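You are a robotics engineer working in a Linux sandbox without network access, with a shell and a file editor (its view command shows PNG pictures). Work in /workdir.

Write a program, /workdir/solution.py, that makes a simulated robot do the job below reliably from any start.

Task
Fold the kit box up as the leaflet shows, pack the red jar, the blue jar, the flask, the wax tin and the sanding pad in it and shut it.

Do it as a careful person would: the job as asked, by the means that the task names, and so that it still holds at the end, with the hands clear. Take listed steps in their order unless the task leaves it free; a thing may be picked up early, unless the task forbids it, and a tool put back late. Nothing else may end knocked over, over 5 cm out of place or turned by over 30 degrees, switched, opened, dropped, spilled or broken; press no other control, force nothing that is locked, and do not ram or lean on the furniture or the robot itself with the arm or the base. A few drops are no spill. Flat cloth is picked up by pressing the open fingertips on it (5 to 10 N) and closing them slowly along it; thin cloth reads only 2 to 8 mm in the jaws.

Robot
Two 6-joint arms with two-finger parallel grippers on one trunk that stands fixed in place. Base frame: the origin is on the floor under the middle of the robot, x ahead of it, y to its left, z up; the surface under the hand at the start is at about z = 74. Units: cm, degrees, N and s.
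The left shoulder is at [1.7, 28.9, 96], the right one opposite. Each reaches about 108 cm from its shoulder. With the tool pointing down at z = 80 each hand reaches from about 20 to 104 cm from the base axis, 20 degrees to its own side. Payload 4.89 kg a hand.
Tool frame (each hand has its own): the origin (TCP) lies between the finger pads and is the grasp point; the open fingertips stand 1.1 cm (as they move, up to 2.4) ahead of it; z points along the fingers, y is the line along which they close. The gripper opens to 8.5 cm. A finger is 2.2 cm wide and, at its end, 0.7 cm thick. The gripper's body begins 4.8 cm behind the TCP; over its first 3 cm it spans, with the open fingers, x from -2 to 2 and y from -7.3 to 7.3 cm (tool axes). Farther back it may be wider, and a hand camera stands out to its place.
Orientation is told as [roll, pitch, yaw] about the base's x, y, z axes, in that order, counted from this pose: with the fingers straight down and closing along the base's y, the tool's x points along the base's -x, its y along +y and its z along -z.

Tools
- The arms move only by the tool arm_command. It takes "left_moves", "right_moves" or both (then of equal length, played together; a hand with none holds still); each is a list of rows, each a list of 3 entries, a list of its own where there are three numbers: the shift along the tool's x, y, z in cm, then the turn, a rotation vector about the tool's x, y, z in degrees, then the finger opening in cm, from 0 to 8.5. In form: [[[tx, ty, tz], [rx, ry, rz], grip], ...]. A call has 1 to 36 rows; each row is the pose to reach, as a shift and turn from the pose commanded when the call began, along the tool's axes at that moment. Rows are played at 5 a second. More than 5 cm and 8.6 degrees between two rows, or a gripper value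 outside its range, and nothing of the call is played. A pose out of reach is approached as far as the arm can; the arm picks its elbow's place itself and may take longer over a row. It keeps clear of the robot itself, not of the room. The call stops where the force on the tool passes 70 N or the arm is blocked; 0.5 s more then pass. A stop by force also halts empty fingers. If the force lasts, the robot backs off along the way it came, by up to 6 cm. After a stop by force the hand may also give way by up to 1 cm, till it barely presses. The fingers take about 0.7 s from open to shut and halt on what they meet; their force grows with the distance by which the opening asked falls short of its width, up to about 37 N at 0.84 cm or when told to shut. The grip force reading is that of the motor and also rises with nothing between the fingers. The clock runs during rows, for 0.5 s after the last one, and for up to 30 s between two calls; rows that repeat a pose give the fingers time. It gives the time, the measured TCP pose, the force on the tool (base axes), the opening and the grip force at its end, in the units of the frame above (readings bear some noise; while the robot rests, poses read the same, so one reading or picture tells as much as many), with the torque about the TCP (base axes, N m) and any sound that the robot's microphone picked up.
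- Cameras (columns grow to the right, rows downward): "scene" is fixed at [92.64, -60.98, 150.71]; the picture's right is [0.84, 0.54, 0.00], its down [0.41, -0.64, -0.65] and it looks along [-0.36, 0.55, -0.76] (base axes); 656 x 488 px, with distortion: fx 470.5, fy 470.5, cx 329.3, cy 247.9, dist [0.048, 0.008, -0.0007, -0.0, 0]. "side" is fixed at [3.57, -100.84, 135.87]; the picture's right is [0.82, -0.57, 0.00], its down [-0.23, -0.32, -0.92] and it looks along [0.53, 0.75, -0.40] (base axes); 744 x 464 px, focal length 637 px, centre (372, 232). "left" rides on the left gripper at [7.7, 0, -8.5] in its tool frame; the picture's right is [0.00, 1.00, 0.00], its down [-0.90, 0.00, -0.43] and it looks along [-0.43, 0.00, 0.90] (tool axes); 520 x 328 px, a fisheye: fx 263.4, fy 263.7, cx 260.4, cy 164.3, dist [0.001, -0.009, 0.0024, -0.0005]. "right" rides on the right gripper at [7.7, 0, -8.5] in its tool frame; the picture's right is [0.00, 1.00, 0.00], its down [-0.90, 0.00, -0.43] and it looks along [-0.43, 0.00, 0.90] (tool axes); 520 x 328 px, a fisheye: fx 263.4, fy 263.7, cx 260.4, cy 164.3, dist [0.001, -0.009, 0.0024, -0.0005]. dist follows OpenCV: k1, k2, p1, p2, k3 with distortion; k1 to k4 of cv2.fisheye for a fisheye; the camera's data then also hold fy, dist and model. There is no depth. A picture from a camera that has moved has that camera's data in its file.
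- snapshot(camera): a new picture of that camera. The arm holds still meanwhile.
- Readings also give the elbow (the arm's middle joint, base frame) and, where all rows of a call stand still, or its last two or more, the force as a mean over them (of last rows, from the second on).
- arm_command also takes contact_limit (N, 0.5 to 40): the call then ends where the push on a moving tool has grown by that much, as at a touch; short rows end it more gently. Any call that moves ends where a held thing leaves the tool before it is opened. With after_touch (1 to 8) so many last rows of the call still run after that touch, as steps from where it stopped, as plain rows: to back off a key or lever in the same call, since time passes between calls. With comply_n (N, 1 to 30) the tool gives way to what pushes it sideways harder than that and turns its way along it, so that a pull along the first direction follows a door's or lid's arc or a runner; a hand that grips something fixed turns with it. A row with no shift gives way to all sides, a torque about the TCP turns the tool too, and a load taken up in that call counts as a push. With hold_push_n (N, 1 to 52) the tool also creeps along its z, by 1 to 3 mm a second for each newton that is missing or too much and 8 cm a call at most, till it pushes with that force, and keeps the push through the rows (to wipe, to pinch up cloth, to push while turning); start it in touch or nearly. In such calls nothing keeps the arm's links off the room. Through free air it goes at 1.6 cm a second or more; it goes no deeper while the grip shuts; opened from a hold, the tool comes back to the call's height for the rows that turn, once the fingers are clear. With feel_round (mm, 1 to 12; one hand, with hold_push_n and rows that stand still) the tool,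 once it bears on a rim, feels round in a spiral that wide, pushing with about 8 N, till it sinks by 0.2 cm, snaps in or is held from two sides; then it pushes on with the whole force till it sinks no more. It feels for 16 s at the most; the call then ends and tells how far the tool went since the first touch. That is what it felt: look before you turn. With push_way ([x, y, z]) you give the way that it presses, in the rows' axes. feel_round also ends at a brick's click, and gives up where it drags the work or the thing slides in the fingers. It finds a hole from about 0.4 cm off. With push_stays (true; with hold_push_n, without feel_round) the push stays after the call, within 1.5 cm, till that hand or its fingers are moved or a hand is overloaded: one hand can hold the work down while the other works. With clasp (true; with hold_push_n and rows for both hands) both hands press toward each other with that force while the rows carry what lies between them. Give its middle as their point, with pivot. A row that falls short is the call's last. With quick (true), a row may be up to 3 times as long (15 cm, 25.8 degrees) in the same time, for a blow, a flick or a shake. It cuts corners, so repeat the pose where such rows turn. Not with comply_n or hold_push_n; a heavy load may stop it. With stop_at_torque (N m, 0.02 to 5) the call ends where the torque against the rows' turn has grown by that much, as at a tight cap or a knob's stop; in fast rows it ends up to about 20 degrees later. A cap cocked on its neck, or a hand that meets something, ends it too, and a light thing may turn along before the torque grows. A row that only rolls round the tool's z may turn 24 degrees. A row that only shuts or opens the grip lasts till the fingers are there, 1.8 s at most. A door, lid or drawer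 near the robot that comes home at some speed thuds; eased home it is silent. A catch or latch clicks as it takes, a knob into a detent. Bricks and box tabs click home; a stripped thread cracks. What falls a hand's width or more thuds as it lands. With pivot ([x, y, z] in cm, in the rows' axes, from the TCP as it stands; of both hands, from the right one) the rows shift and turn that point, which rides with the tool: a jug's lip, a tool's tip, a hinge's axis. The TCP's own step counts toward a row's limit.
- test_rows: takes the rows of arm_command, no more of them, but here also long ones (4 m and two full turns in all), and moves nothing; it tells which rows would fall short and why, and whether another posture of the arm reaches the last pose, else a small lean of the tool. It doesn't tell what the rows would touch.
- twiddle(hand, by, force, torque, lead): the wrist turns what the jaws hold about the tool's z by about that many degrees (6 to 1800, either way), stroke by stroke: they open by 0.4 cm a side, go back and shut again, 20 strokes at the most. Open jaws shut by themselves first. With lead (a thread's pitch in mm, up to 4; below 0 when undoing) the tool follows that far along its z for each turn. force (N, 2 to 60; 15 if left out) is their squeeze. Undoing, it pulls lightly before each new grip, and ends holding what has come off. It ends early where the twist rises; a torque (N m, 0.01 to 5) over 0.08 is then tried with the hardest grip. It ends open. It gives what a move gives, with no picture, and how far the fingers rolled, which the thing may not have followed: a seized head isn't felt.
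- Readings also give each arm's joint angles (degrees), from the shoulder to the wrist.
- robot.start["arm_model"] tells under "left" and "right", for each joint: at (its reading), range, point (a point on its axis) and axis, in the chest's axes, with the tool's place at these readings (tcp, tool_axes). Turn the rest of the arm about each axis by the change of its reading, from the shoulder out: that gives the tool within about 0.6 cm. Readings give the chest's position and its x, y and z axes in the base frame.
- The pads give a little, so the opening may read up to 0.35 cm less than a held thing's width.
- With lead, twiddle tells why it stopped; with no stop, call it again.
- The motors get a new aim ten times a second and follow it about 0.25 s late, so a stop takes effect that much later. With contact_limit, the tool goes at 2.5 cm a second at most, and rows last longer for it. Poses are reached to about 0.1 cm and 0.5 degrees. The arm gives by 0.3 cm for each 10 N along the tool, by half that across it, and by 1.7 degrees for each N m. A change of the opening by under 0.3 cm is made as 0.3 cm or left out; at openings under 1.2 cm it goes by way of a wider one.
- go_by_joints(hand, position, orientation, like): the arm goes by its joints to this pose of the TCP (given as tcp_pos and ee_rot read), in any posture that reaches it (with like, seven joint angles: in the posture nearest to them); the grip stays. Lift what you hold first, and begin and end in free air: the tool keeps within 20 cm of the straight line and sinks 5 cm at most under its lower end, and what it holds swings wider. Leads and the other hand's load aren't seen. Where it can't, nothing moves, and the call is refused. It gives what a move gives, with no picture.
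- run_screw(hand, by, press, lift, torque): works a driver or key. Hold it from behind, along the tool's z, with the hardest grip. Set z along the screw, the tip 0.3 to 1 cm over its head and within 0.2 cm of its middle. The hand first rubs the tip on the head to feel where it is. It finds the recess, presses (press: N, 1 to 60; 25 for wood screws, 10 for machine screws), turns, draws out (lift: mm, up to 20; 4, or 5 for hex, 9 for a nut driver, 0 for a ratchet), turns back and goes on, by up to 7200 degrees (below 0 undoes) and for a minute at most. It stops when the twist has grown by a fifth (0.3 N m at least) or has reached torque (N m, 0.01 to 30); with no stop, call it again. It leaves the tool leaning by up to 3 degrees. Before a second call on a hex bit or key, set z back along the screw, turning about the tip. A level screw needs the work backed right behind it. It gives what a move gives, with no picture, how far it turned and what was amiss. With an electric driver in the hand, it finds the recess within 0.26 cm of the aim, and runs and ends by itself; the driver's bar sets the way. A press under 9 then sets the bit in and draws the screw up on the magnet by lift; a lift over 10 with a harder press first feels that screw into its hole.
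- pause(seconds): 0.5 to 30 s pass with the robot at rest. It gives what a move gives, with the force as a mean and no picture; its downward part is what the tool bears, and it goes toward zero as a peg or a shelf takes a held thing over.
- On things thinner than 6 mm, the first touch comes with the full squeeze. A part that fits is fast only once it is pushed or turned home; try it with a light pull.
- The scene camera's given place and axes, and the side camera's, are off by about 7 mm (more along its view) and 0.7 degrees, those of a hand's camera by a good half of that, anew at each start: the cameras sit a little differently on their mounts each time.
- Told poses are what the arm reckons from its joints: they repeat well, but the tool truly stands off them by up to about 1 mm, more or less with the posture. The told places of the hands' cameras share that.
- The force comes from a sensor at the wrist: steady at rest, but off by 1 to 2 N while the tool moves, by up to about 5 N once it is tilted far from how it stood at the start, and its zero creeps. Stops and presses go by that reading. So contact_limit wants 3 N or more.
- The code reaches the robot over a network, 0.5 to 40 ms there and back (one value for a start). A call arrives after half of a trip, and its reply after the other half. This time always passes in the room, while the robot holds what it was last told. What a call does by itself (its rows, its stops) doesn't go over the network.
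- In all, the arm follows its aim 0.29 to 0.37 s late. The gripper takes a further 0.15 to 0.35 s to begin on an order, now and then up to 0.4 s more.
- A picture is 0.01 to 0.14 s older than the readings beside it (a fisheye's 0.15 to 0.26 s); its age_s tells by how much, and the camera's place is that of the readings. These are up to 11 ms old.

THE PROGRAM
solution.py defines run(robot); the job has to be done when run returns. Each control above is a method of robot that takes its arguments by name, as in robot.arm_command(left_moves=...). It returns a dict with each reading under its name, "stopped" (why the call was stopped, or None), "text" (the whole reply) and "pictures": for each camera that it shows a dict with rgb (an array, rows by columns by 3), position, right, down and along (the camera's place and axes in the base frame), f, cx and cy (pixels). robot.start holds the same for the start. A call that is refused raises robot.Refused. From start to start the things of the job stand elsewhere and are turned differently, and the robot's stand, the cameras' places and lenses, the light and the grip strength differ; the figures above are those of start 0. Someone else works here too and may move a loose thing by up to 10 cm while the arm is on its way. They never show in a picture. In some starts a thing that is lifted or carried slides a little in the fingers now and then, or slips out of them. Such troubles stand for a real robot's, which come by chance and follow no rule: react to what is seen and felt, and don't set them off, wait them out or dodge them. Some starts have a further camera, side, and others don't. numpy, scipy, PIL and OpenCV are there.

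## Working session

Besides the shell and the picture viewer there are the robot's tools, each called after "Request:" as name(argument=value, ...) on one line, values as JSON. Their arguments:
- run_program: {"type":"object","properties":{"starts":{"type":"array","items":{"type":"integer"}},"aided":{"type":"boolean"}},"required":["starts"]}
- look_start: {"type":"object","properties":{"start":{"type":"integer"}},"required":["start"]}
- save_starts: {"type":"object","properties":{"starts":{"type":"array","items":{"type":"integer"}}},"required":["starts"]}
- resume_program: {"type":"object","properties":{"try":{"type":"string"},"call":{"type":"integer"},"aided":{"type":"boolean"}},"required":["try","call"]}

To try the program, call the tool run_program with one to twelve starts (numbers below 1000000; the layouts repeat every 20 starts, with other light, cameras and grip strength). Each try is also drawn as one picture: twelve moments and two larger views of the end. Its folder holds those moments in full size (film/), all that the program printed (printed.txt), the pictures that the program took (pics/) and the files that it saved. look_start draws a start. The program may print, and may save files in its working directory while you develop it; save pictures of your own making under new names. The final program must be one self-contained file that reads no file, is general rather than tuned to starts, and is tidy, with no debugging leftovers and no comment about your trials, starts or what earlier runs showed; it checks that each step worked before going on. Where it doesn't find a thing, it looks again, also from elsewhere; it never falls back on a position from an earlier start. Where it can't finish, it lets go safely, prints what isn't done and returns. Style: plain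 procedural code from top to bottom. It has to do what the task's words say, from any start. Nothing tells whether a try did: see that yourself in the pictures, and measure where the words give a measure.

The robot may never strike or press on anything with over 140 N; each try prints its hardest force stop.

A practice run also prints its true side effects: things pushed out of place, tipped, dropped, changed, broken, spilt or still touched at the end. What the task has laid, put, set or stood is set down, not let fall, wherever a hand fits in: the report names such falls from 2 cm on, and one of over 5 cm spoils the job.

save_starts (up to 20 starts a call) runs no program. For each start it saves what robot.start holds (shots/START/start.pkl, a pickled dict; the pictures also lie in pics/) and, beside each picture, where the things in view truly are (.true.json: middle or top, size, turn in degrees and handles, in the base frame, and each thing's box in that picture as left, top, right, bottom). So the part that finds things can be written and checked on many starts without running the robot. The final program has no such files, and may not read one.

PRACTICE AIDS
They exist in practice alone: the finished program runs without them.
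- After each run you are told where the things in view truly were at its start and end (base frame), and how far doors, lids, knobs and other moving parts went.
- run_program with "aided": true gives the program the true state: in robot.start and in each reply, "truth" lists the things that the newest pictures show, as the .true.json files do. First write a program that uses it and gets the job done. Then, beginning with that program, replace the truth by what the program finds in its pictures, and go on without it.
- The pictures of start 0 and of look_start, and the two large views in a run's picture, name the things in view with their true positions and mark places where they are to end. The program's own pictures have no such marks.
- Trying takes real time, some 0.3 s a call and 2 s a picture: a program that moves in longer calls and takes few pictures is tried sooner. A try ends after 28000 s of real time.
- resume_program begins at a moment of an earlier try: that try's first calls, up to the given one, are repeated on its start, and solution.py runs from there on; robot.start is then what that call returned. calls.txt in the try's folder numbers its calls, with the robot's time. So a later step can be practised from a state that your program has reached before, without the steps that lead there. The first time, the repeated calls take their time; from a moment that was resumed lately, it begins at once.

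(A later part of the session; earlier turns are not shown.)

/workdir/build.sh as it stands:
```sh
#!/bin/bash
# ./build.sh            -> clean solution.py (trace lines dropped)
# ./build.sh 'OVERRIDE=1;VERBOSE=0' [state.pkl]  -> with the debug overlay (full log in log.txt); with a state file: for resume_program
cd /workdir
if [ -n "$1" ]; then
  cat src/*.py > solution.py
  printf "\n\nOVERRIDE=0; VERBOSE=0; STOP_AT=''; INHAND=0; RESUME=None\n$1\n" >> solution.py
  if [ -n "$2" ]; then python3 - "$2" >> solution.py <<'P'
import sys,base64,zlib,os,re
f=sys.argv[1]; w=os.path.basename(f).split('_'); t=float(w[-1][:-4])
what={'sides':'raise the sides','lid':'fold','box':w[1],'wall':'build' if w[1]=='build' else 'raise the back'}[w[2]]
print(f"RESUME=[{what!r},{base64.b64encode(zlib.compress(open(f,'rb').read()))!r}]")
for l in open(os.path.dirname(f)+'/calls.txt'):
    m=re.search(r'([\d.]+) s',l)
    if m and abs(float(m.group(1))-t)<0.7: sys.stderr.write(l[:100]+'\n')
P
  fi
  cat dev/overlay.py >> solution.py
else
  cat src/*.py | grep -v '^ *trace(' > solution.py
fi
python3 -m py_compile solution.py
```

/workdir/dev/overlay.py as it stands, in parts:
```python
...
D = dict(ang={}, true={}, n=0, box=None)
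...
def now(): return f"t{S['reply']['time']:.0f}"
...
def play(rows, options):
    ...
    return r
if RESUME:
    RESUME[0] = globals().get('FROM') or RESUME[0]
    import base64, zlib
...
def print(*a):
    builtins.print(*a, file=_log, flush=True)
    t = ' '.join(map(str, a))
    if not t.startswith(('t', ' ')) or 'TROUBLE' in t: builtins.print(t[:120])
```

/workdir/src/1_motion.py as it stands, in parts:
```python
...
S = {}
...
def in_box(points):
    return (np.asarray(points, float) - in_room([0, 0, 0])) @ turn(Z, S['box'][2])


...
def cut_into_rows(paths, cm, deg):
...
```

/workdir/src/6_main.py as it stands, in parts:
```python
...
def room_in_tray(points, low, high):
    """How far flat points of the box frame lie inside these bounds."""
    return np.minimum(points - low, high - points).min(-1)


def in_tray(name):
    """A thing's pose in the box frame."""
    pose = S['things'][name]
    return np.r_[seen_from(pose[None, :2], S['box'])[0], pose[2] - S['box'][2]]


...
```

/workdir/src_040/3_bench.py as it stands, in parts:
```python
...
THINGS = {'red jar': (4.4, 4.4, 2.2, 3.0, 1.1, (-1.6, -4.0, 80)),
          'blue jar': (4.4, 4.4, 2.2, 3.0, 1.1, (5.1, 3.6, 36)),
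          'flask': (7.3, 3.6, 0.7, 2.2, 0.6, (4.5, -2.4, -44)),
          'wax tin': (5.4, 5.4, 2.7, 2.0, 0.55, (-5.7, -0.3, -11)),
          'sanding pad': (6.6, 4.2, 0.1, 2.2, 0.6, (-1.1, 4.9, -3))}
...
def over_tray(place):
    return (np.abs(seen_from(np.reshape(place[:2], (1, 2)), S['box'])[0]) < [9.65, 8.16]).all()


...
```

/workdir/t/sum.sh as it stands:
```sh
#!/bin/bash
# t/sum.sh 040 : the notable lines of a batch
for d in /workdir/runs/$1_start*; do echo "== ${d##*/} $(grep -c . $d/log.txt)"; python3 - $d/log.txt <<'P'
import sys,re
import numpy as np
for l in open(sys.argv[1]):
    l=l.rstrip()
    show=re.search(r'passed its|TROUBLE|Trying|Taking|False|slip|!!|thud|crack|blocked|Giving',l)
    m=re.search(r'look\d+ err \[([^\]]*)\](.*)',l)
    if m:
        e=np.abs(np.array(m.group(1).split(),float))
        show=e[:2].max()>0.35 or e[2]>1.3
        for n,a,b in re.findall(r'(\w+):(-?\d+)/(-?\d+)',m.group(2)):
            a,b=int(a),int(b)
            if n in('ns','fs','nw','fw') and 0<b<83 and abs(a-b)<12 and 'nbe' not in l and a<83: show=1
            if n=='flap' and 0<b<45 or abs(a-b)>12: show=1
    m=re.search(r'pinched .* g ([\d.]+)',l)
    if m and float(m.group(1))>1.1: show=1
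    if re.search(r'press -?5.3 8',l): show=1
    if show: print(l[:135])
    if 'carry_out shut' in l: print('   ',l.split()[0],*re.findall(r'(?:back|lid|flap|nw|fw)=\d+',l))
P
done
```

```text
truly, at the end (base frame, cm): kit box middle [62.5, -9.6, 74.1], turned 2.0 degrees; red jar middle [61.2, -13.8, 75.8], turned 49.0 degrees; kit box inside top [62.5, -9.5, 74.3], turned 2.0 degrees; blue jar middle [67.3, -5.7, 75.8], turned 103.0 degrees; flask middle [67.1, -11.5, 75.4], turned -41.0 degrees; wax tin middle [56.8, -10.1, 75.3], turned 5.0 degrees; sanding pad middle [61.3, -5.1, 75.4], turned 179.0 degrees; yellow dish middle [52.5, 62.0, 74.7], turned -90.0 degrees; kit box wall top middle [62.9, -17.5, 79.6], turned to 94.1 degrees (shut 90.0, open 0.0); kit box left front ear middle [56.2, -17.8, 76.9], turned to 89.6 degrees (shut 90.0, open 0.0); kit box front wall middle [62.9, -17.8, 76.9], turned to 89.5 degrees (shut 90.0, open 0.0); kit box inner wall middle [62.8, -17.1, 76.9], turned to 85.1 degrees (shut 90.0, open 0.0); kit box lid flap middle [62.8, -16.7, 77.0], turned to 86.3 degrees (shut 90.0, open 0.0); kit box right front ear middle [69.6, -17.2, 76.9], turned to 89.6 degrees (shut 90.0, open 0.0); scrap tray middle [71.5, -63.0, 75.6], turned -90.0 degrees; kit box left side middle [52.9, -10.1, 76.9], turned to 90.6 degrees (shut 90.0, open 0.0)
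truly, parts that move: kit box left lid wing turns from 90 (shut) to 0 (open) degrees: 0 at the start, 0 to 166.2 on the way, 96.2 at the end; kit box lid turns from 90 (shut) to 0 (open) degrees: 0 at the start, 0 to 93.5 on the way, 93.5 at the end; kit box lid flap turns from 90 (shut) to 0 (open) degrees: 0 at the start, -11.5 to 110.6 on the way, 86.3 at the end; kit box inner wall turns from 90 (shut) to 0 (open) degrees: -0 at the start, -0 to 108.8 on the way, 85.1 at the end; kit box wall top turns from 90 (shut) to 0 (open) degrees: -0 at the start, -0 to 97.6 on the way, 94.1 at the end; kit box left back ear turns from 90 (shut) to 0 (open) degrees: 0 at the start, -64.9 to 150.3 on the way, 89.5 at the end; kit box back wall turns from 90 (shut) to 0 (open) degrees: -0 at the start, -0 to 90.5 on the way, 87.8 at the end; kit box front wall turns from 90 (shut) to 0 (open) degrees: -0 at the start, -0 to 90.5 on the way, 89.5 at the end
The box is folded, packed and shut.

start 47: the program ran to its end; ended at 811 s after 438 calls; force stops 0; side effects: none; picture: runs/047_start47/film.png
truly, at the start (base frame, cm): kit box middle [70.9, 10.2, 74.1], turned 171.0 degrees; red jar middle [56.7, -26.2, 75.5], turned -143.0 degrees; kit box inside top [70.9, 10.1, 74.3], turned 171.0 degrees; blue jar middle [68.8, -29.6, 75.5], turned 160.0 degrees; flask middle [85.2, -30.9, 75.1], turned -137.0 degrees; wax tin middle [54.4, 21.3, 75.0], turned -173.0 degrees; sanding pad middle [66.8, 42.7, 75.1], turned 109.0 degrees; kit box right front ear middle [60.4, 22.9, 74.1], turned to -0.0 degrees (shut 90.0, open 0.0); kit box right side middle [58.6, 12.2, 74.1], turned to 0.0 degrees (shut 90.0, open 0.0); kit box front wall middle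 [72.6, 21.0, 74.1], turned to -0.0 degrees (shut 90.0, open 0.0); kit box wall top middle [73.1, 24.1, 74.1], turned to -0.0 degrees (shut 90.0, open 0.0); kit box inner wall middle [73.6, 27.1, 74.1], turned to -0.0 degrees (shut 90.0, open 0.0); kit box right lid wing middle [56.2, -9.3, 74.1], turned to 0.0 degrees (shut 90.0, open 0.0); kit box lid flap middle [65.8, -20.6, 74.1], turned to 0.0 degrees (shut 90.0, open 0.0); kit box lid middle [67.4, -10.8, 74.1], turned to 0.0 degrees (shut 90.0, open 0.0); kit box right back ear middle [56.9, 1.6, 74.1], turned to 0.0 degrees (shut 90.0, open 0.0)
truly, at the end (base frame, cm): kit box middle [69.1, 5.3, 74.1], turned 171.0 degrees; red jar middle [68.1, 9.5, 75.8], turned 128.0 degrees; kit box inside top [69.1, 5.2, 74.3], turned 171.0 degrees; blue jar middle [73.5, 1.1, 75.8], turned 114.0 degrees; flask middle [74.0, 7.2, 75.4], turned -146.0 degrees; wax tin middle [63.5, 6.6, 75.3], turned -171.0 degrees; sanding pad middle [67.2, 0.7, 75.4], turned 174.0 degrees; acorn finial middle [76.5, -71.2, 94.7], turned -90.0 degrees; scrap tray middle [76.5, -53.0, 75.6], turned -90.0 degrees; kit box right front ear middle [63.8, 14.2, 76.9], turned to 89.6 degrees (shut 90.0, open 0.0); kit box wall top middle [70.4, 13.1, 79.6], turned to 92.7 degrees (shut 90.0, open 0.0); yellow dish middle [57.5, 72.0, 74.7], turned -90.0 degrees; kit box front wall middle [70.4, 13.4, 76.9], turned to 89.5 degrees (shut 90.0, open 0.0); kit box inner wall middle [70.3, 12.7, 76.9], turned to 86.5 degrees (shut 90.0, open 0.0); kit box lid flap middle [70.3, 12.3, 76.8], turned to 86.4 degrees (shut 90.0, open 0.0)
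truly, parts that move: kit box right front ear turns from 90 (shut) to 0 (open) degrees: -0 at the start, -61.1 to 151.8 on the way, 89.6 at the end; kit box right side turns from 90 (shut) to 0 (open) degrees: 0 at the start, 0 to 155.7 on the way, 89.9 at the end; kit box front wall turns from 90 (shut) to 0 (open) degrees: -0 at the start, -0 to 90.5 on the way, 89.5 at the end; kit box wall top turns from 90 (shut) to 0 (open) degrees: -0 at the start, -0 to 98.3 on the way, 92.7 at the end; kit box inner wall turns from 90 (shut) to 0 (open) degrees: -0 at the start, -0 to 109.4 on the way, 86.5 at the end; kit box right lid wing turns from 90 (shut) to 0 (open) degrees: 0 at the start, 0 to 164.7 on the way, 95.4 at the end; kit box lid flap turns from 90 (shut) to 0 (open) degrees: 0 at the start, -12.2 to 109.5 on the way, 86.4 at the end; kit box lid turns from 90 (shut) to 0 (open) degrees: 0 at the start, 0 to 93.5 on the way, 93.5 at the end
The box is folded, packed and shut.

start 48: the program ran to its end; ended at 808 s after 426 calls; force stops 0; side effects: none; picture: runs/047_start48/film.png
truly, at the start (base frame, cm): kit box middle [78.1, 3.2, 74.1], turned -9.0 degrees; red jar middle [78.3, -22.6, 75.5], turned -61.0 degrees; kit box inside top [78.2, 3.4, 74.3], turned -9.0 degrees; blue jar middle [64.0, -38.3, 75.5], turned -74.0 degrees; flask middle [96.3, -22.5, 75.1], turned 76.0 degrees; wax tin middle [65.6, 42.1, 75.0], turned -30.0 degrees; sanding pad middle [82.3, 44.0, 75.1], turned -90.0 degrees; kit box left lid wing middle [70.5, 26.4, 74.1], turned to 0.0 degrees (shut 90.0, open 0.0); kit box left back ear middle [67.6, 15.8, 74.1], turned to 0.0 degrees (shut 90.0, open 0.0); kit box left side middle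 [65.9, 5.2, 74.1], turned to 0.0 degrees (shut 90.0, open 0.0); kit box left front ear middle [64.2, -5.4, 74.1], turned to -0.0 degrees (shut 90.0, open 0.0); kit box lid middle [81.6, 24.3, 74.1], turned to 0.0 degrees (shut 90.0, open 0.0); kit box back wall middle [79.9, 14.0, 74.1], turned to -0.0 degrees (shut 90.0, open 0.0); kit box lid flap middle [83.2, 34.1, 74.1], turned to 0.0 degrees (shut 90.0, open 0.0); kit box inner wall middle [75.4, -13.6, 74.1], turned to -0.0 degrees (shut 90.0, open 0.0); kit box wall top middle [75.9, -10.6, 74.1], turned to -0.0 degrees (shut 90.0, open 0.0)
truly, at the end (base frame, cm): kit box middle [71.6, 5.9, 74.1], turned -8.0 degrees; red jar middle [69.5, 2.6, 75.8], turned 10.0 degrees; kit box inside top [71.6, 6.1, 74.3], turned -8.0 degrees; blue jar middle [77.1, 9.1, 75.8], turned -46.0 degrees; flask middle [75.7, 3.2, 75.4], turned -52.0 degrees; wax tin middle [65.9, 6.7, 75.3], turned -49.0 degrees; sanding pad middle [71.2, 10.8, 75.4], turned 169.0 degrees; yellow dish middle [62.5, 67.0, 74.7], turned -90.0 degrees; kit box left back ear middle [66.1, 14.6, 76.9], turned to 89.5 degrees (shut 90.0, open 0.0); kit box back wall middle [72.8, 14.1, 76.9], turned to 87.8 degrees (shut 90.0, open 0.0)
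truly, parts that move: kit box left lid wing turns from 90 (shut) to 0 (open) degrees: 0 at the start, 0 to 166.3 on the way, 96.2 at the end; kit box left back ear turns from 90 (shut) to 0 (open) degrees: 0 at the start, -60.7 to 150.1 on the way, 89.5 at the end; kit box left side turns from 90 (shut) to 0 (open) degrees: 0 at the start, 0 to 155.5 on the way, 90.3 at the end; kit box left front ear turns from 90 (shut) to 0 (open) degrees: -0 at the start, -60.7 to 152.6 on the way, 89.6 at the end; kit box lid turns from 90 (shut) to 0 (open) degrees: 0 at the start, 0 to 94.1 on the way, 94.1 at the end; kit box back wall turns from 90 (shut) to 0 (open) degrees: -0 at the start, -0 to 90.5 on the way, 87.8 at the end; kit box lid flap turns from 90 (shut) to 0 (open) degrees: 0 at the start, -12.1 to 109.1 on the way, 85.7 at the end; kit box inner wall turns from 90 (shut) to 0 (open) degrees: -0 at the start, -1.2 to 108.5 on the way, 85.3 at the end
The box is folded, packed and shut.

start 49: the program ran to its end; ended at 848 s after 444 calls; force stops 0; side effects: none; picture: runs/047_start49/film.png
truly, at the start (base frame, cm): kit box middle [68.3, -9.6, 74.1], turned -9.0 degrees; red jar middle [79.5, -46.0, 75.5], turned 32.0 degrees; kit box inside top [68.3, -9.4, 74.3], turned -9.0 degrees; blue jar middle [99.4, -22.0, 75.5], turned 107.0 degrees; flask middle [83.9, -30.4, 75.1], turned 32.0 degrees; wax tin middle [64.2, 33.4, 75.0], turned -56.0 degrees; sanding pad middle [85.9, 29.1, 75.1], turned -84.0 degrees; kit box left lid wing middle [60.4, 13.6, 74.1], turned to 0.0 degrees (shut 90.0, open 0.0); kit box lid flap middle [73.1, 21.3, 74.1], turned to 0.0 degrees (shut 90.0, open 0.0); kit box lid middle [71.6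, 11.5, 74.1], turned to 0.0 degrees (shut 90.0, open 0.0); kit box inner wall middle [65.7, -26.4, 74.1], turned to -0.0 degrees (shut 90.0, open 0.0); kit box left back ear middle [57.7, 3.0, 74.1], turned to 0.0 degrees (shut 90.0, open 0.0); kit box wall top middle [66.1, -23.4, 74.1], turned to -0.0 degrees (shut 90.0, open 0.0); kit box back wall middle [70.0, 1.2, 74.1], turned to -0.0 degrees (shut 90.0, open 0.0); kit box left front ear middle [54.4, -18.3, 74.1], turned to -0.0 degrees (shut 90.0, open 0.0); kit box front wall middle [66.6, -20.4, 74.1], turned to -0.0 degrees (shut 90.0, open 0.0)
truly, at the end (base frame, cm): kit box middle [70.6, 6.0, 74.1], turned -11.0 degrees; red jar middle [68.5, 2.5, 75.8], turned 101.0 degrees; kit box inside top [70.6, 6.2, 74.3], turned -11.0 degrees; blue jar middle [76.2, 8.7, 75.8], turned 118.0 degrees; flask middle [74.7, 3.1, 75.4], turned -55.0 degrees; wax tin middle [65.0, 6.9, 75.3], turned -123.0 degrees; sanding pad middle [70.4, 10.8, 75.4], turned -13.0 degrees; yellow dish middle [62.5, 57.0, 74.7], turned -90.0 degrees; kit box left back ear middle [65.5, 15.0, 76.9], turned to 89.5 degrees (shut 90.0, open 0.0); pink pot middle [62.0, 72.0, 76.3], turned -90.0 degrees; kit box back wall middle [72.1, 14.2, 76.9], turned to 87.8 degrees (shut 90.0, open 0.0); kit box left lid wing middle [61.9, 8.1, 77.3], turned to 96.2 degrees (shut 90.0, open 0.0)
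truly, parts that move: kit box left lid wing turns from 90 (shut) to 0 (open) degrees: 0 at the start, 0 to 166.5 on the way, 96.2 at the end; kit box lid flap turns from 90 (shut) to 0 (open) degrees: 0 at the start, -11.2 to 109.1 on the way, 86 at the end; kit box lid turns from 90 (shut) to 0 (open) degrees: 0 at the start, 0 to 93.8 on the way, 93.8 at the end; kit box inner wall turns from 90 (shut) to 0 (open) degrees: -0 at the start, -0 to 108.8 on the way, 87.2 at the end; kit box left back ear turns from 90 (shut) to 0 (open) degrees: 0 at the start, -62.3 to 150.6 on the way, 89.5 at the end; kit box wall top turns from 90 (shut) to 0 (open) degrees: -0 at the start, -0 to 98.3 on the way, 92 at the end; kit box back wall turns from 90 (shut) to 0 (open) degrees: -0 at the start, -0 to 90.5 on the way, 87.8 at the end; kit box left front ear turns from 90 (shut) to 0 (open) degrees: -0 at the start, -62.4 to 151.6 on the way, 89.6 at the end
The box is folded, packed and shut.

start 50: the program ran to its end; ended at 824 s after 427 calls; force stops 0; side effects: none; picture: runs/047_start50/film.png
truly, at the start (base frame, cm): kit box middle [71.4, 6.6, 74.1], turned 24.0 degrees; red jar middle [57.4, -23.1, 75.5], turned 62.0 degrees; kit box inside top [71.3, 6.7, 74.3], turned 24.0 degrees; blue jar middle [71.7, -32.8, 75.5], turned -41.0 degrees; flask middle [76.7, -23.7, 75.1], turned 142.0 degrees; wax tin middle [76.4, 46.8, 75.0], turned 46.0 degrees; sanding pad middle [64.4, 46.3, 75.1], turned -39.0 degrees; kit box lid middle [62.8, 26.1, 74.1], turned to 0.0 degrees (shut 90.0, open 0.0); kit box lid flap middle [58.8, 35.2, 74.1], turned to 0.0 degrees (shut 90.0, open 0.0); kit box right lid wing middle [73.1, 31.0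, 74.1], turned to 0.0 degrees (shut 90.0, open 0.0); kit box back wall middle [67.0, 16.6, 74.1], turned to -0.0 degrees (shut 90.0, open 0.0); kit box left lid wing middle [52.3, 21.9, 74.1], turned to 0.0 degrees (shut 90.0, open 0.0); kit box right back ear middle [78.4, 21.4, 74.1], turned to 0.0 degrees (shut 90.0, open 0.0); kit box left front ear middle [64.3, -8.3, 74.1], turned to -0.0 degrees (shut 90.0, open 0.0); kit box left back ear middle [55.7, 11.5, 74.1], turned to 0.0 degrees (shut 90.0, open 0.0); kit box left side middle [60.0, 1.6, 74.1], turned to 0.0 degrees (shut 90.0, open 0.0)
truly, at the end (base frame, cm): kit box middle [69.5, 6.1, 74.1], turned 2.0 degrees; red jar middle [68.1, 2.1, 75.8], turned 144.0 degrees; kit box inside top [69.5, 6.3, 74.3], turned 2.0 degrees; blue jar middle [74.5, 10.1, 75.8], turned -3.0 degrees; flask middle [74.2, 4.0, 75.4], turned 138.0 degrees; wax tin middle [63.7, 5.7, 75.3], turned 36.0 degrees; sanding pad middle [68.2, 10.7, 75.4], turned -1.0 degrees; acorn finial middle [76.5, -71.2, 94.7], turned -90.0 degrees; scrap tray middle [76.5, -53.0, 75.6], turned -90.0 degrees; kit box left back ear middle [62.6, 13.7, 76.8], turned to 89.5 degrees (shut 90.0, open 0.0); kit box back wall middle [69.3, 14.3, 76.9], turned to 87.8 degrees (shut 90.0, open 0.0); yellow dish middle [57.5, 72.0, 74.7], turned -90.0 degrees
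truly, parts that move: kit box lid turns from 90 (shut) to 0 (open) degrees: 0 at the start, 0 to 93.6 on the way, 93.6 at the end; kit box lid flap turns from 90 (shut) to 0 (open) degrees: 0 at the start, -11.6 to 109.1 on the way, 86.2 at the end; kit box right lid wing turns from 90 (shut) to 0 (open) degrees: 0 at the start, 0 to 163.7 on the way, 94.8 at the end; kit box back wall turns from 90 (shut) to 0 (open) degrees: -0 at the start, -0 to 90.5 on the way, 87.8 at the end; kit box left lid wing turns from 90 (shut) to 0 (open) degrees: 0 at the start, 0 to 166 on the way, 96.6 at the end; kit box right back ear turns from 90 (shut) to 0 (open) degrees: 0 at the start, -55.9 to 150.5 on the way, 89.5 at the end; kit box left front ear turns from 90 (shut) to 0 (open) degrees: -0 at the start, -64.2 to 152.5 on the way, 89.6 at the end; kit box left back ear turns from 90 (shut) to 0 (open) degrees: 0 at the start, -64.2 to 152.4 on the way, 89.5 at the end
The box is folded, packed and shut.

start 51: the program ran to its end; ended at 807 s after 421 calls; force stops 0; side effects: none; picture: runs/047_start51/film.png
truly, at the start (base frame, cm): kit box middle [54.3, -17.5, 74.1], turned 33.0 degrees; red jar middle [78.2, -28.4, 75.5], turned -38.0 degrees; kit box inside top [54.2, -17.3, 74.3], turned 33.0 degrees; blue jar middle [43.1, -41.5, 75.5], turned 146.0 degrees; flask middle [55.5, -49.4, 75.1], turned 31.0 degrees; wax tin middle [61.8, 25.9, 75.0], turned -150.0 degrees; sanding pad middle [54.7, 41.5, 75.1], turned 150.0 degrees; kit box inner wall middle [63.5, -31.8, 74.1], turned to -0.0 degrees (shut 90.0, open 0.0); kit box wall top middle [61.9, -29.3, 74.1], turned to -0.0 degrees (shut 90.0, open 0.0); kit box front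 wall middle [60.2, -26.7, 74.1], turned to -0.0 degrees (shut 90.0, open 0.0); kit box left front ear middle [49.7, -33.2, 74.1], turned to -0.0 degrees (shut 90.0, open 0.0); kit box right lid wing middle [52.1, 6.9, 74.1], turned to 0.0 degrees (shut 90.0, open 0.0); kit box right back ear middle [58.9, -1.7, 74.1], turned to 0.0 degrees (shut 90.0, open 0.0); kit box right front ear middle [70.5, -19.8, 74.1], turned to -0.0 degrees (shut 90.0, open 0.0); kit box lid middle [42.8, 0.5, 74.1], turned to -0.0 degrees (shut 90.0, open 0.0); kit box left side middle [43.8, -24.2, 74.1], turned to 0.0 degrees (shut 90.0, open 0.0)
truly, at the end (base frame, cm): kit box middle [54.1, -17.5, 74.1], turned 7.0 degrees; red jar middle [53.1, -21.7, 75.8], turned 4.0 degrees; kit box inside top [54.1, -17.3, 74.3], turned 7.0 degrees; blue jar middle [58.6, -13.3, 75.8], turned -170.0 degrees; flask middle [58.8, -19.2, 75.4], turned -37.0 degrees; wax tin middle [48.7, -18.6, 75.3], turned -154.0 degrees; sanding pad middle [52.4, -13.1, 75.4], turned -175.0 degrees; kit box wall top middle [55.1, -25.3, 79.6], turned to 93.7 degrees (shut 90.0, open 0.0); kit box left front ear middle [48.4, -26.1, 76.9], turned to 89.6 degrees (shut 90.0, open 0.0); kit box front wall middle [55.1, -25.6, 76.9], turned to 89.5 degrees (shut 90.0, open 0.0); kit box inner wall middle [55.0, -24.9, 76.9], turned to 85.6 degrees (shut 90.0, open 0.0); kit box lid flap middle [54.9, -24.4, 77.0], turned to 86.3 degrees (shut 90.0, open 0.0); kit box right front ear middle [61.7, -24.4, 76.9], turned to 89.6 degrees (shut 90.0, open 0.0); yellow dish middle [42.5, 57.0, 74.7], turned -90.0 degrees; kit box lid middle [54.0, -16.8, 79.5], turned to 93.5 degrees (shut 90.0, open 0.0); folded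 blue t-shirt middle [63.7, 61.7, 77.1], turned -89.0 degrees
truly, parts that move: kit box inner wall turns from 90 (shut) to 0 (open) degrees: -0 at the start, -0 to 109.1 on the way, 85.6 at the end; kit box wall top turns from 90 (shut) to 0 (open) degrees: -0 at the start, -0 to 98.2 on the way, 93.7 at the end; kit box front wall turns from 90 (shut) to 0 (open) degrees: -0 at the start, -0 to 90.5 on the way, 89.5 at the end; kit box left front ear turns from 90 (shut) to 0 (open) degrees: -0 at the start, -60.1 to 150.2 on the way, 89.6 at the end; kit box right lid wing turns from 90 (shut) to 0 (open) degrees: 0 at the start, 0 to 166.3 on the way, 96.2 at the end; kit box right back ear turns from 90 (shut) to 0 (open) degrees: 0 at the start, -57.4 to 151.5 on the way, 89.5 at the end; kit box right front ear turns from 90 (shut) to 0 (open) degrees: -0 at the start, -57.4 to 149.9 on the way, 89.6 at the end; kit box lid turns from 90 (shut) to 0 (open) degrees: -0 at the start, -0 to 93.5 on the way, 93.5 at the end
The box is folded, packed and shut.
```

```bash
cd /workdir; cp -r src src_047; t/sum.sh 047
```

```text
== 047_start40 95
  t408 look21 err [0.02 0.11 0.28] lid:17/-0
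  t456 look24 err [ 0.05 -2.17  0.12] back:35/34
  t487 look25 err [ 0.04 -2.17  0.06] nw:98/96
  t518 look26 err [ 0.02 -2.17  0.17] fw:98/97
  t541 look27 err [ 0.03 -2.25  0.09] flap:57/57
    t788 back=89 fw=97 flap=87 lid=93 nw=96
== 047_start41 96
  t381 look20 err [ 0.17  0.07 -0.1 ] lid:17/-0
  t406 look21 err [ 0.14 -0.01 -0.22] lid:14/-0 back:30/30
  t429 look23 err [-0.14 -2.44 -0.12] back:33/33
  t461 look24 err [-0.17 -2.43  0.82] nw:98/96
  t490 look25 err [-0.15 -2.43 -0.06] fw:94/94
  t514 look26 err [-0.17 -2.53 -0.14] flap:57/57
    t752 back=88 fw=93 flap=86 lid=94 nw=96
== 047_start42 95
  t377 look20 err [0.13 0.15 0.18] lid:19/-0
  t422 look23 err [ 0.17 -2.25 -0.02] back:34/34
  t452 look24 err [ 0.11 -2.27 -0.12] nw:99/98
  t481 look25 err [ 0.11 -2.3  -0.04] fw:96/96
  t501 look26 err [ 0.1  -2.33 -0.11] flap:57/57
    t745 back=88 fw=95 flap=87 lid=93 nw=97
== 047_start43 96
  t400 look21 err [0.09 0.17 0.67] lid:17/-0
  t425 look22 err [ 0.05 -0.01  0.55] lid:14/-0 back:30/30
  t445 look24 err [ 0.35 -2.38  0.64] back:35/34
  t475 look25 err [ 0.33 -2.42  0.53] nw:96/95
  t504 look26 err [ 0.34 -2.39  0.66] fw:96/96
  t525 look27 err [ 0.34 -2.5   0.63] flap:56/57
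    t769 back=88 fw=95 flap=85 lid=95 nw=95
== 047_start44 100
The wax tin slipped out of the fingers.
t42 set_down left False [59. 33.  0.]
  t422 look22 err [ 0.08 -0.09  0.66] lid:18/-0
  t468 look25 err [ 0.27 -2.22  0.46] back:35/34
  t498 look26 err [ 0.2  -2.25  0.29] nw:98/96
  t527 look27 err [ 0.26 -2.24  0.61] fw:96/95
  t549 look28 err [ 0.26 -2.33  0.57] flap:57/57
    t792 back=88 fw=95 flap=85 lid=95 nw=96
== 047_start45 109
The wax tin slipped out of the fingers.
t42 set_down left False [56. 46.  0.]
  t483 look25 err [ 0.17  0.12 -0.14] lid:18/-0
  t507 look26 err [ 0.16  0.01 -0.11] back:29/29 lid:14/-0
  t527 look28 err [ 0.9  -2.28 -0.08] back:34/33
  t556 look29 err [ 0.86 -2.29 -0.28] nw:96/95
  t586 look30 err [ 0.88 -2.28 -0.16] fw:96/95
  t607 look31 err [ 0.9  -2.36 -0.16] flap:57/57
The flask slipped out of the fingers.
t711 set_down right False [ 66.16   1.49 -27.89]
t719 take_hold flask right False lean None gap 8.53
    t878 back=88 fw=95 flap=87 lid=92 nw=94
== 047_start46 95
  t372 look20 err [0.15 0.04 0.43] lid:19/-0
  t417 look23 err [ 0.3  -2.2   0.44] back:34/32
  t446 look24 err [ 0.33 -2.21  0.41] nw:98/96
  t477 look25 err [ 0.32 -2.21  0.55] fw:97/96
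  t498 look26 err [ 0.3  -2.25  0.44] flap:56/56
    t742 back=88 fw=96 flap=86 lid=94 nw=96
== 047_start47 101
t62 take_hold blue jar left False lean None gap 6.25
t67 take_hold blue jar left False lean None gap 8.51
  t436 look24 err [-0.08 -0.05 -0.51] lid:16/-0
  t483 look27 err [ 0.25 -2.27  0.31] back:34/34
  t514 look28 err [ 0.22 -2.28  0.22] nw:97/96
  t543 look29 err [ 0.25 -2.24  0.4 ] fw:96/95
  t564 look30 err [ 0.24 -2.34  0.36] flap:57/57
    t804 back=88 fw=95 flap=86 lid=94 nw=95
== 047_start48 99
  t401 look21 err [ 0.05  0.16 -0.4 ] lid:18/-0
  t426 look22 err [-0.06  0.06  0.4 ] back:30/30 lid:14/-0
  t449 look24 err [-0.26 -2.31  0.56] back:35/33
  t479 look25 err [-0.28 -2.26  0.51] nw:98/96
  t508 look26 err [-0.27 -2.26  0.65] fw:97/96
  t530 look27 err [-0.26 -2.33  0.62] flap:57/57
    t802 back=88 fw=96 flap=86 lid=94 nw=96
== 047_start49 103
  t435 look22 err [ 0.12 -0.05  0.18] lid:19/-0
  t460 look23 err [ 0.07 -0.09  0.1 ] lid:15/-0 back:29/29
  t483 look25 err [-0.32 -2.57  0.07] back:34/33
  t515 look26 err [-0.36 -2.57 -0.05] nw:98/96
  t546 look27 err [-0.31 -2.58  0.07] fw:96/96
  t570 look28 err [-0.39 -2.66  0.03] flap:58/58
    t842 back=88 fw=95 flap=86 lid=94 nw=96
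== 047_start50 99
  t441 look23 err [ 0.09 -0.02  0.59] lid:18/-0
  t466 look24 err [ 0.05 -0.04  0.45] lid:13/-0 back:30/30
  t488 look26 err [ 0.19 -2.47  0.48] back:35/34
  t521 look27 err [ 0.19 -2.48  0.42] nw:98/97
  t550 look28 err [ 0.23 -2.44  0.51] fw:96/95
  t573 look29 err [ 0.23 -2.51  0.47] flap:58/58
    t818 back=88 fw=95 flap=86 lid=94 nw=97
== 047_start51 96
  t422 look22 err [ 0.08 -0.08  0.26] lid:17/-0
  t468 look25 err [ 0.45 -2.39  0.15] back:35/34
  t499 look26 err [ 0.41 -2.39 -0.05] nw:97/96
  t529 look27 err [ 0.41 -2.38  0.1 ] fw:97/96
  t552 look28 err [ 0.38 -2.5  -0.02] flap:56/57
    t800 back=88 fw=96 flap=86 lid=94 nw=96
```

View /workdir/runs/047_start45/film.png

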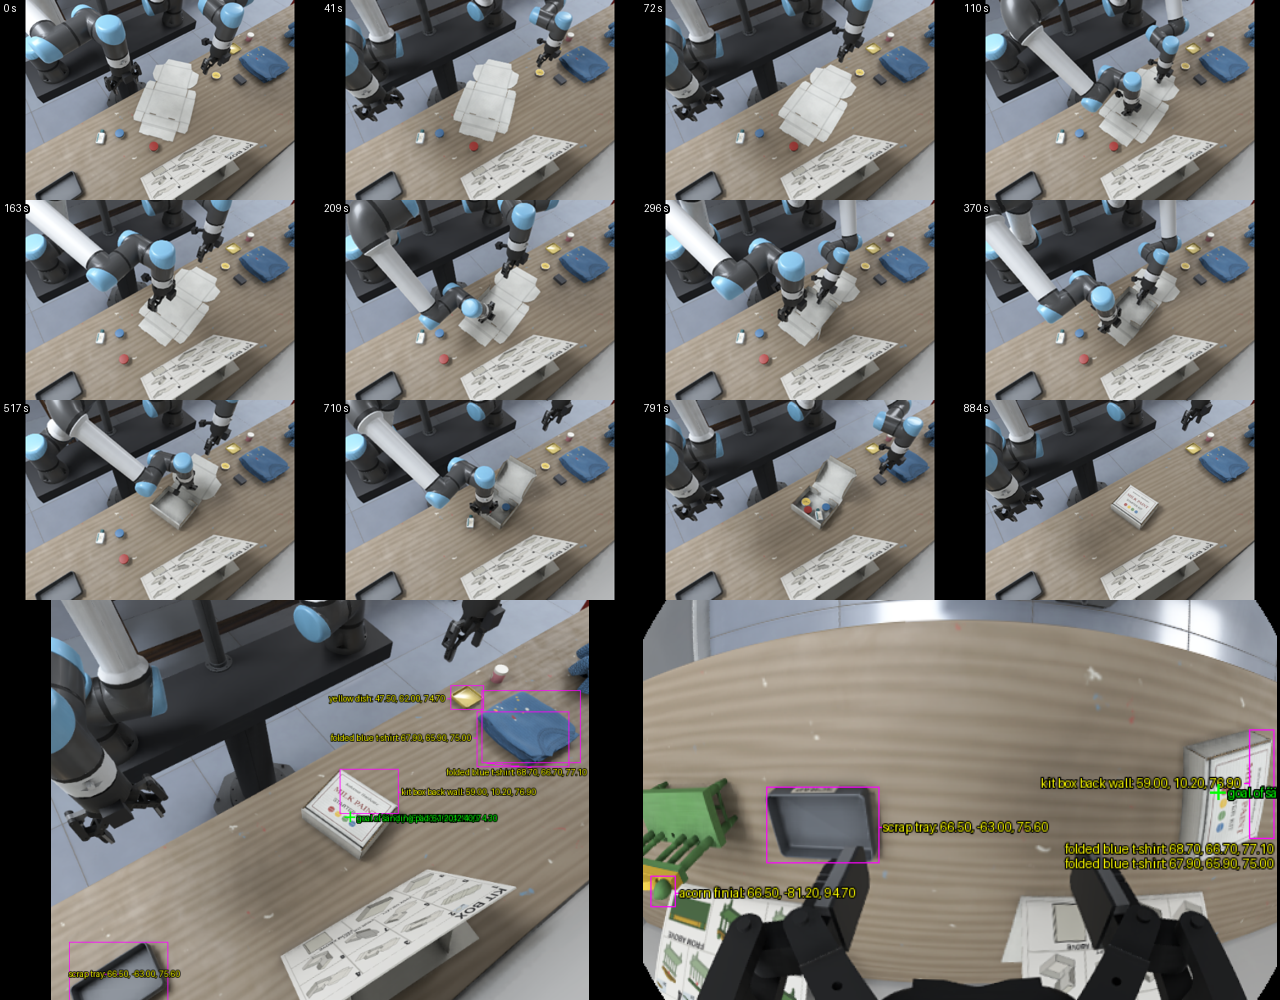

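```bash
cd /workdir; grep -l "slipped\|take_hold.*False" runs/*/log.txt | while read f; do echo "== $f"; grep -B2 -A3 "slipped\|take_hold.*False" $f | cut -c1-150 | grep -v "look[0-9]* err"; done | head -120
```

```text
== runs/038_start11/log.txt
t43 drag_blank goal [ 54.5 -18.    0. ] got [ 54.63 -17.85  16.13] box [ 54.5 -17.8  16. ] tilt 0 
t63 drag_blank goal [ 54.5 -18.    0. ] got [ 54.73 -17.93   7.55] box [ 54.6 -17.8   7. ] tilt 0 
t82 take_hold flask right False lean None gap 5.44
t86 take_hold flask right False lean None gap 8.53
t97 take_hold flask right True lean 0 gap 3.6
t108 set_down right True [ 68. -49.   0.]
== runs/038_start17/log.txt
t602 pack flask [  4.5   -2.27 -44.  ] err [ 0.1  -0.07] z 1.4 tilt 0 yaw -0
t620 take_hold wax tin right False lean None gap 7.25
t624 take_hold wax tin right False lean None gap 8.53
t635 take_hold wax tin right True lean 0 gap 5.31
t648 set_down right True [ 66.94   3.83 -12.25]
== runs/038_start18/log.txt
t743 set_down left True [83. 27.  0.]
t761 take_hold sanding pad left False lean None gap 6.03
t765 take_hold sanding pad left False lean None gap 8.53
t776 take_hold sanding pad left True lean 12 gap 4.21
t788 set_down left True [83. 27.  0.]
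== runs/038_start4/log.txt
t36 take_hold wax tin left True lean 0 gap 5.27
   t40 STOP stopped in row 10 (left hand): the held thing left the tool; the commanded pose is now the measured 
The wax tin slipped out of the fingers.
t41 set_down left False [59. 33.  0.]
t61 drag_blank goal [ 64.5 -11.    6. ] got [ 64.81 -11.46   6.35] box [ 64.8 -11.3   6. ] tilt 0 
--
   t675 heard: thud
   t675 STOP stopped in row 14 (left hand): the held thing left the tool; the commanded pose is now the measured 
The sanding pad slipped out of the fingers.
t676 set_down left False [63.99 -6.9   0.9 ]
t690 take_hold sanding pad right False lean None gap 8.53
t706 take_hold sanding pad left True lean 0 gap 4.2
t719 set_down left True [63.96 -6.93  0.94]
== runs/038_start5/log.txt
t780 pack flask [  4.5   -2.27 -44.  ] err [ 0.19 -0.26] z 1.4 tilt 0 yaw 1
   t796 STOP stopped in row 2 (left hand): the held thing left the tool; the commanded pose is now the measured o
t800 take_hold wax tin left False lean None gap 7.2
t811 take_hold wax tin left True lean 0 gap 5.28
t832 set_down left True [53.9   0.91 -0.39]
== runs/039_start5/log.txt
      t40 l [23.84 27.51  3.53] F[ 0.1  0.2 -0.6] g7.23 r [-29.85 -29.88  29.98] F[ 0.2 -0.4 -0.2] g8.51 
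      t41 l [23.76 27.54 10.98] F[-0.1 -0.1 -0.9] g7.23 r [-29.85 -29.88  29.98] F[ 0.2 -0.2 -0.6] g8.51 
t41 take_hold wax tin left False lean None gap 7.23
      t44 l [23.76 27.51 10.52] F[-0.1  0.1  0.3] g8.32 r [-29.85 -29.88  29.98] F[ 0.1 -0.3 -0.4] g8.51 
      t45 l [23.76 27.51 10.52] F[-0.1  0.3  0.2] g8.32 r [-29.85 -29.88  29.98] F[ 0.1 -0.2 -0.2] g8.51 
t45 take_hold wax tin left False lean None gap 8.32
      t48 l [16.42 30.53 10.49] F[ 0.8  0.4 -0.5] g8.32 r [-29.85 -29.88  29.98] F[ 0.1 -0.2 -0.3] g8.51 
      t49 l [16.42 30.53 10.49] F[ 0.6  0.1 -0.3] g8.32 r [-29.85 -29.88  29.98] F[ 0.2 -0.2 -0.3] g8.51 
      t50 l [16.42 30.53  8.55] F[-0.2  0.1  0.2] g7.23 r [-29.86 -29.89  29.98] F[ 0.  -0.3 -0.2] g8.51 
== runs/040_start28/log.txt
t532 carry_out raise the back wall box [71.2  4.7 -8. ] tilt 0 back=37 fbe=86 ffe=90 fs=90 fw=97 flap=58 front=90 inner=86 lid=9 nbe=88 nfe=90 ns=91 n
t553 take_hold red jar right False lean None gap 6.24
t557 take_hold red jar right False lean None gap 8.51
t569 take_hold red jar right True lean 0 gap 4.35
t581 set_down right True [68.62  1.01 71.62]
--
t657 take_hold flask right True lean 0 gap 3.6
   t660 STOP stopped in row 8 (right hand): the held thing left the tool; the commanded pose is now the measured 
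The flask slipped out of the fingers.
t661 set_down right False [ 75.02   1.92 -52.26]
t669 take_hold flask right False lean None gap 8.51
t680 take_hold flask right True lean 0 gap 3.6
t692 set_down right True [ 74.97   1.92 -52.2 ]
== runs/040_start30/log.txt
t39 drag_blank goal [69.5  6.   0. ] got [70.38  6.21  9.77] box [70.3  6.1 10. ] tilt 0 
t58 drag_blank goal [69.5  6.   0. ] got [69.87  6.05  3.65] box [69.8  5.9  3. ] tilt 0 
t76 take_hold flask right False lean None gap 5.44
t80 take_hold flask right False lean None gap 8.51
t91 take_hold flask right True lean 0 gap 3.59
t101 set_down right True [ 82. -32.   0.]
t118 take_hold sanding pad left True lean 0 gap 4.25
== runs/040_start34/log.txt
t594 pack red jar [-1.6 -4.  80. ] err [0.   0.08] z 1.8 tilt 0
t608 take_hold blue jar right False lean None gap 6.19
t615 take_hold blue jar right False lean None gap 8.48
t630 take_hold blue jar right False lean None gap 6.19
t642 take_hold blue jar right True lean 0 gap 4.4
t655 set_down right True [70.31 -5.72 45.66]
== runs/047_start44/log.txt
t38 take_hold wax tin left True lean 0 gap 5.28
   t41 STOP stopped in row 10 (left hand): the held thing left the tool; the commanded pose is now the measured 
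The wax tin slipped out of the fingers.
t42 set_down left False [59. 33.  0.]
t63 drag_blank goal [ 64.5 -11.    6. ] got [ 64.72 -11.48   6.25] box [ 64.8 -11.4   6. ] tilt 0 
t80 take_hold blue jar right True lean 0 gap 4.39
== runs/047_start45/log.txt
t38 take_hold wax tin left True lean 0 gap 5.3
   t40 STOP stopped in row 7 (left hand): the held thing left the tool; the commanded pose is now the measured o
The wax tin slipped out of the fingers.
t42 set_down left False [56. 46.  0.]
t67 drag_blank goal [61.5  2.  15. ] got [61.01  1.91 21.99] box [61.   1.9 22. ] tilt 0 
t84 take_hold wax tin left True lean 0 gap 5.3
--
t707 take_hold flask right True lean 0 gap 3.6
   t710 STOP stopped in row 12 (right hand): the held thing left the tool; the commanded pose is now the measured
The flask slipped out of the fingers.
t711 set_down right False [ 66.16   1.49 -27.89]
t719 take_hold flask right False lean None gap 8.53
t730 take_hold flask right True lean 0 gap 3.6
t742 set_down right True [ 66.19   1.51 -27.87]
== runs/047_start47/log.txt
t36 take_hold red jar left True lean 0 gap 4.4
t46 set_down left True [56. 38.  0.]
t62 take_hold blue jar left False lean None gap 6.25
t67 take_hold blue jar left False lean None gap 8.51
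t78 take_hold blue jar left True lean 0 gap 4.4
t87 set_down left True [60. 47.  0.]
t110 drag_blank goal [69.5 -5.   9. ] got [69.9  -5.41  9.26] box [70.  -5.3  9. ] tilt 0 
```

```bash
cd /workdir; cat runs/047_start45/log.txt | cut -c1-170; python3 -m pyflakes --version
```

```text
t23 survey [56.61 -0.08 38.63] box [56.5 -0.1 39. ] tilt 0 
t38 take_hold wax tin left True lean 0 gap 5.3
   t40 STOP stopped in row 7 (left hand): the held thing left the tool; the commanded pose is now the measured o
The wax tin slipped out of the fingers.
t42 set_down left False [56. 46.  0.]
t67 drag_blank goal [61.5  2.  15. ] got [61.01  1.91 21.99] box [61.   1.9 22. ] tilt 0 
t84 take_hold wax tin left True lean 0 gap 5.3
t93 set_down left True [56. 46.  0.]
t114 drag_blank goal [61.5  2.  15. ] got [61.53  2.02 18.16] box [61.5  2.  18. ] tilt 0 
t132 drag_blank goal [61.5  2.  15. ] got [61.67  2.01 16.2 ] box [61.6  2.  16. ] tilt 0 
t148 take_hold red jar right True lean 0 gap 4.35
t157 set_down right True [ 70. -34.   0.]
  t164 look10 err [ 0.04 -0.01  0.2 ] 
    . t173 press tip [ 0.07 -3.02  0.36] F [-10.3  -2.9  42.9] g 0.0 
    . t175 press tip [ 0.07 -3.03  0.36] F [ 0.7  0.9 41.9] g 0.0 
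  t178 look11 err [ 0.04 -0.01  0.21] 
    . t188 near side 6 11.0 0.58 -0.07 
    . t190 near side 14 12.2 0.71 -0.07 
    . t191 near side 22 13.4 0.79 -0.07 
    . t192 near side 30 12.1 0.82 -0.07 
  t211 look12 err [-0.03  0.01 -0.04] ns:91/90
    . t220 far side 6 11.7 0.56 -0.09 
    . t221 far side 14 12.8 0.66 -0.09 
    . t222 far side 22 11.3 0.72 -0.09 
    . t224 far side 30 11.5 0.83 -0.09 
  t242 look13 err [ 0.07 -0.04  0.23] fs:89/89
  t263 look14 err [0.08 0.08 0.18] nbe:88/87
  t285 look15 err [0.1  0.08 0.2 ] fbe:87/87
t285 carry_out raise the sides box [61.6  1.9 16. ] tilt 0 fbe=87 ffe=-26 fs=81 nbe=87 nfe=-31 ns=82
  t290 look16 err [ 0.05  0.03 -0.08] 
    . t298 press tip [0.03 3.93 0.29] F [-7.3  3.9 42.5] g 0.0 
    . t300 press tip [0.04 3.93 0.29] F [ 2.  -3.7 42.4] g 0.0 
  t302 look17 err [ 0.05  0.01 -0.12] 
  t322 look18 err [ 0.04  0.04 -0.14] nfe:89/87
  t340 look19 err [ 0.04  0.06 -0.15] ffe:88/87
  t368 look20 err [ 0.01 -0.06 -0.21] ns:92/91 fs:90/89
    . t381 top crease [ 1.4 -6.9  2.9] -0.08 
  t403 look21 err [-0.02  0.14 -0.3 ] front:43/42
    . t429 pinched tip [ 0.06 -7.97  1.28] F [ 0.7 -5.7  8.2] g 0.92 front=90 top=72 inner=108
   t437 heard: click, click
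    . t437 press 0 8 tip [ 0.08 -7.62  5.93] F [-2.5 -0.2  7.4] g 0.0 front=90 top=80 inner=99
    . t439 press 0 28 tip [ 0.08 -7.56  5.76] F [-7.6 -2.5 27.6] g 0.0 front=90 top=95 inner=84
  t444 look22 err [-0.06  0.14 -0.37] front:87/90 ffe:82/90
t444 carry_out build the front wall box [61.4  1.9 16. ] tilt 0 fbe=87 ffe=90 fs=90 front=90 inner=84 nbe=87 nfe=90 ns=90 top=95
  t449 look23 err [ 0.05  0.14 -0.12] 
    . t457 press tip [-0.09  3.2   0.38] F [-10.5  -5.4  43.2] g 0.0 front=90 top=95 inner=84
    . t459 press tip [-0.09  3.2   0.38] F [ 1.   2.5 44.7] g 0.0 front=90 top=95 inner=84
  t461 look24 err [ 0.15  0.05 -0.02] 
  t483 look25 err [ 0.17  0.12 -0.14] lid:18/-0
  t507 look26 err [ 0.16  0.01 -0.11] back:29/29 lid:14/-0
t509 carry_out raise the back wall box [61.   1.8 16. ] tilt 0 back=29 fbe=87 ffe=90 fs=90 front=90 inner=84 nbe=87 nfe=90 ns=90 top=95
  t513 look27 err [ 0.13  0.1  -0.23] 
    . t523 press tip [ 0.06 15.91  0.64] F [-9.  -5.  42.6] g 0.0 front=90 top=95 inner=84 back=33 lid=12
    . t525 press tip [ 0.06 15.91  0.65] F [-2.1  0.9 44.4] g 0.0 front=90 top=95 inner=84 back=33 lid=12
  t527 look28 err [ 0.9  -2.28 -0.08] back:34/33
    . t537 near wing 6 16.0 0.71 0.05 
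    . t538 near wing 14 14.2 0.71 0.05 
    . t539 near wing 22 15.5 0.71 0.05 
    . t540 near wing 30 15.3 0.71 0.05 
  t556 look29 err [ 0.86 -2.29 -0.28] nw:96/95
    . t566 far wing 6 11.8 0.57 -0.09 
    . t567 far wing 14 13.3 0.66 -0.09 
    . t568 far wing 22 12.7 0.69 -0.09 
    . t569 far wing 30 11.3 0.75 -0.09 
  t586 look30 err [ 0.88 -2.28 -0.16] fw:96/95
    . t593 flap 6 14.3 0.60 -0.05 
    . t594 flap 14 16.1 0.60 -0.05 
    . t596 flap 22 15.0 0.60 -0.05 
    . t596 flap 30 14.6 0.60 -0.05 
  t607 look31 err [ 0.9  -2.36 -0.16] flap:57/57
  t630 look32 err [0.05 0.04 0.04] back:32/31
t630 carry_out fold the edges of the lid box [61.2  2.4 16. ] tilt 0 back=31 fbe=86 ffe=90 fs=90 fw=95 flap=57 front=90 inner=85 lid=16 nbe=86 nfe=90 ns=90 nw=95 top=95
  t633 look33 err [0.06 0.04 0.07] 
t647 take_hold red jar right True lean 0 gap 4.35
t661 set_down right True [60.83 -1.84 96.07]
  t666 look35 err [0.04 0.02 0.11] 
t666 pack red jar [-1.6 -4.  80. ] err [-0.09  0.03] z 1.8 tilt 0
t678 take_hold blue jar right True lean 0 gap 4.39
t690 set_down right True [65.02  7.26 52.11]
  t694 look37 err [0.01 0.02 0.11] 
t694 pack blue jar [ 4.97  3.6  36.  ] err [-0.01  0.06] z 1.8 tilt 0
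t707 take_hold flask right True lean 0 gap 3.6
   t710 STOP stopped in row 12 (right hand): the held thing left the tool; the commanded pose is now the measured
The flask slipped out of the fingers.
t711 set_down right False [ 66.16   1.49 -27.89]
  t715 look39 err [0.04 0.04 0.13] 
t719 take_hold flask right False lean None gap 8.53
t730 take_hold flask right True lean 0 gap 3.6
t742 set_down right True [ 66.19   1.51 -27.87]
  t746 look42 err [0.03 0.04 0.09] 
t746 pack flask [  4.5   -2.28 -44.  ] err [ 0.08 -0.1 ] z 1.4 tilt 0 yaw 0
t761 take_hold wax tin left True lean 0 gap 5.3
t780 set_down left True [55.83  0.57  5.09]
  t784 look44 err [ 0.08 -0.11  0.25] 
t784 pack wax tin [ -5.7  -0.3 -11. ] err [ 0.1 -0.1] z 1.3 tilt 0
t797 take_hold sanding pad left True lean 0 gap 4.22
t811 set_down left True [58.89  6.56 13.25]
  t814 look46 err [ 0.05 -0.09  0.23] 
t814 pack sanding pad [-1.1   4.78 -3.  ] err [ 0.06 -0.02] z 1.4 tilt 0 yaw 0
t814 carry_out pack the box box [61.2  2.4 16. ] tilt 0 back=31 fbe=86 ffe=90 fs=90 fw=95 flap=57 front=90 inner=85 lid=16 nbe=86 nfe=90 ns=90 nw=95 top=95
  t819 look47 err [0.08 0.03 0.08] 
    . t828 press tip [-3.03 -8.77  4.25] F [-1.4  1.  19.3] g 3.33 front=90 top=95 inner=85 back=31 lid=16 flap=57
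  t846 look48 err [-0.1   0.1   0.18] lid:56/59
    . t853 press tip [ 0.04 -7.76  5.88] F [-3.6 -3.7  9.8] g 0.0 front=90 top=95 inner=85 back=90 lid=60 flap=97
   t860 STOP stopped in row 5 (left hand): the held thing left the tool; the commanded pose is now the measured o
  t878 look49 err [0.19 0.05 0.13] 
    . t878 lid 91.5 0.96 
t878 carry_out shut the box box [61.3  2.2 16. ] tilt 0 back=88 fbe=90 ffe=90 fs=90 fw=95 flap=87 front=90 inner=85 lid=92 nbe=90 nfe=90 ns=90 nw=94 top=95
The box is folded, packed and shut.
python3.13: No module named pyflakes
```

```bash
cd /workdir; python3 - <<'E'
p='dev/overlay.py'; s=open(p).read()
s=s.replace("if RESUME:\n", '''def _things_truth():
    out = []
    for n in THINGS:
        t = D['true'].get(n)
        if t:
            c = in_box(np.array(t['centre']) * S['flip'])
            if abs(c[0]) < 16 and -16 < c[1] < 26: out.append(f"{n} {c.round(1)} tilt {t['tilt']} (think {in_tray(n).round(1)[:2]})")
    return '; '.join(out)
_look_into_box = look_into_box
def look_into_box(hand):
    _look_into_box(hand)
    if globals().get('DROP'): print('   things:', _things_truth())
if globals().get('DROP'):
    _travel = travel
    D['dropped'] = set()
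    def travel(hand, goal):
        global move
        held = S['held'].get(hand)
        if not held or held['name'] in D['dropped'] or not over_tray(goal[0]) or not S['locked']:
            return _travel(hand, goal)
        D['dropped'].add(held['name'])
        rng = np.random.default_rng(int(S['reply']['time'] * 100))
        if rng.random() > DROP: return _travel(hand, goal)
        _move = move
        def dropping(paths, **k):
            rows = cut_into_rows(paths, 4.5, 8.3)[hand]
            where = np.array([in_box(r[0])[:2] for r in rows])
            near = np.flatnonzero(room_in_tray(where, [-13, -12], [13, 16]) > 0)
            cut = max(1, int(rng.choice(near)) - 2)
            rows = rows[:cut] + [(p, a, min(8.5, THINGS[held['name']][1] + 0.8)) for p, a, g in (rows + [rows[-1]] * 5)[cut:cut + 5]]
            for i in range(0, len(rows), 36): play({hand: rows[i:i + 36]}, {})
            print(now(), 'DROPPED', held['name'], 'about', where[min(cut + 2, len(where) - 1)], 'height', rows[-1][0][2] - held['grip'][0][2])
            return True
        move = dropping
        try: return _travel(hand, goal)
        finally: move = _move
if RESUME:
''',1)
open(p,'w').write(s)
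E
./build.sh 'OVERRIDE=0;DROP=0.5' && python3 t/mock.py 0 2>&1 | tail -12
```

```text
The red jar slipped out of the fingers.
The wax tin slipped out of the fingers.
The sanding pad slipped out of the fingers.
The box is folded, packed and shut.
651.5000000000005 317
```

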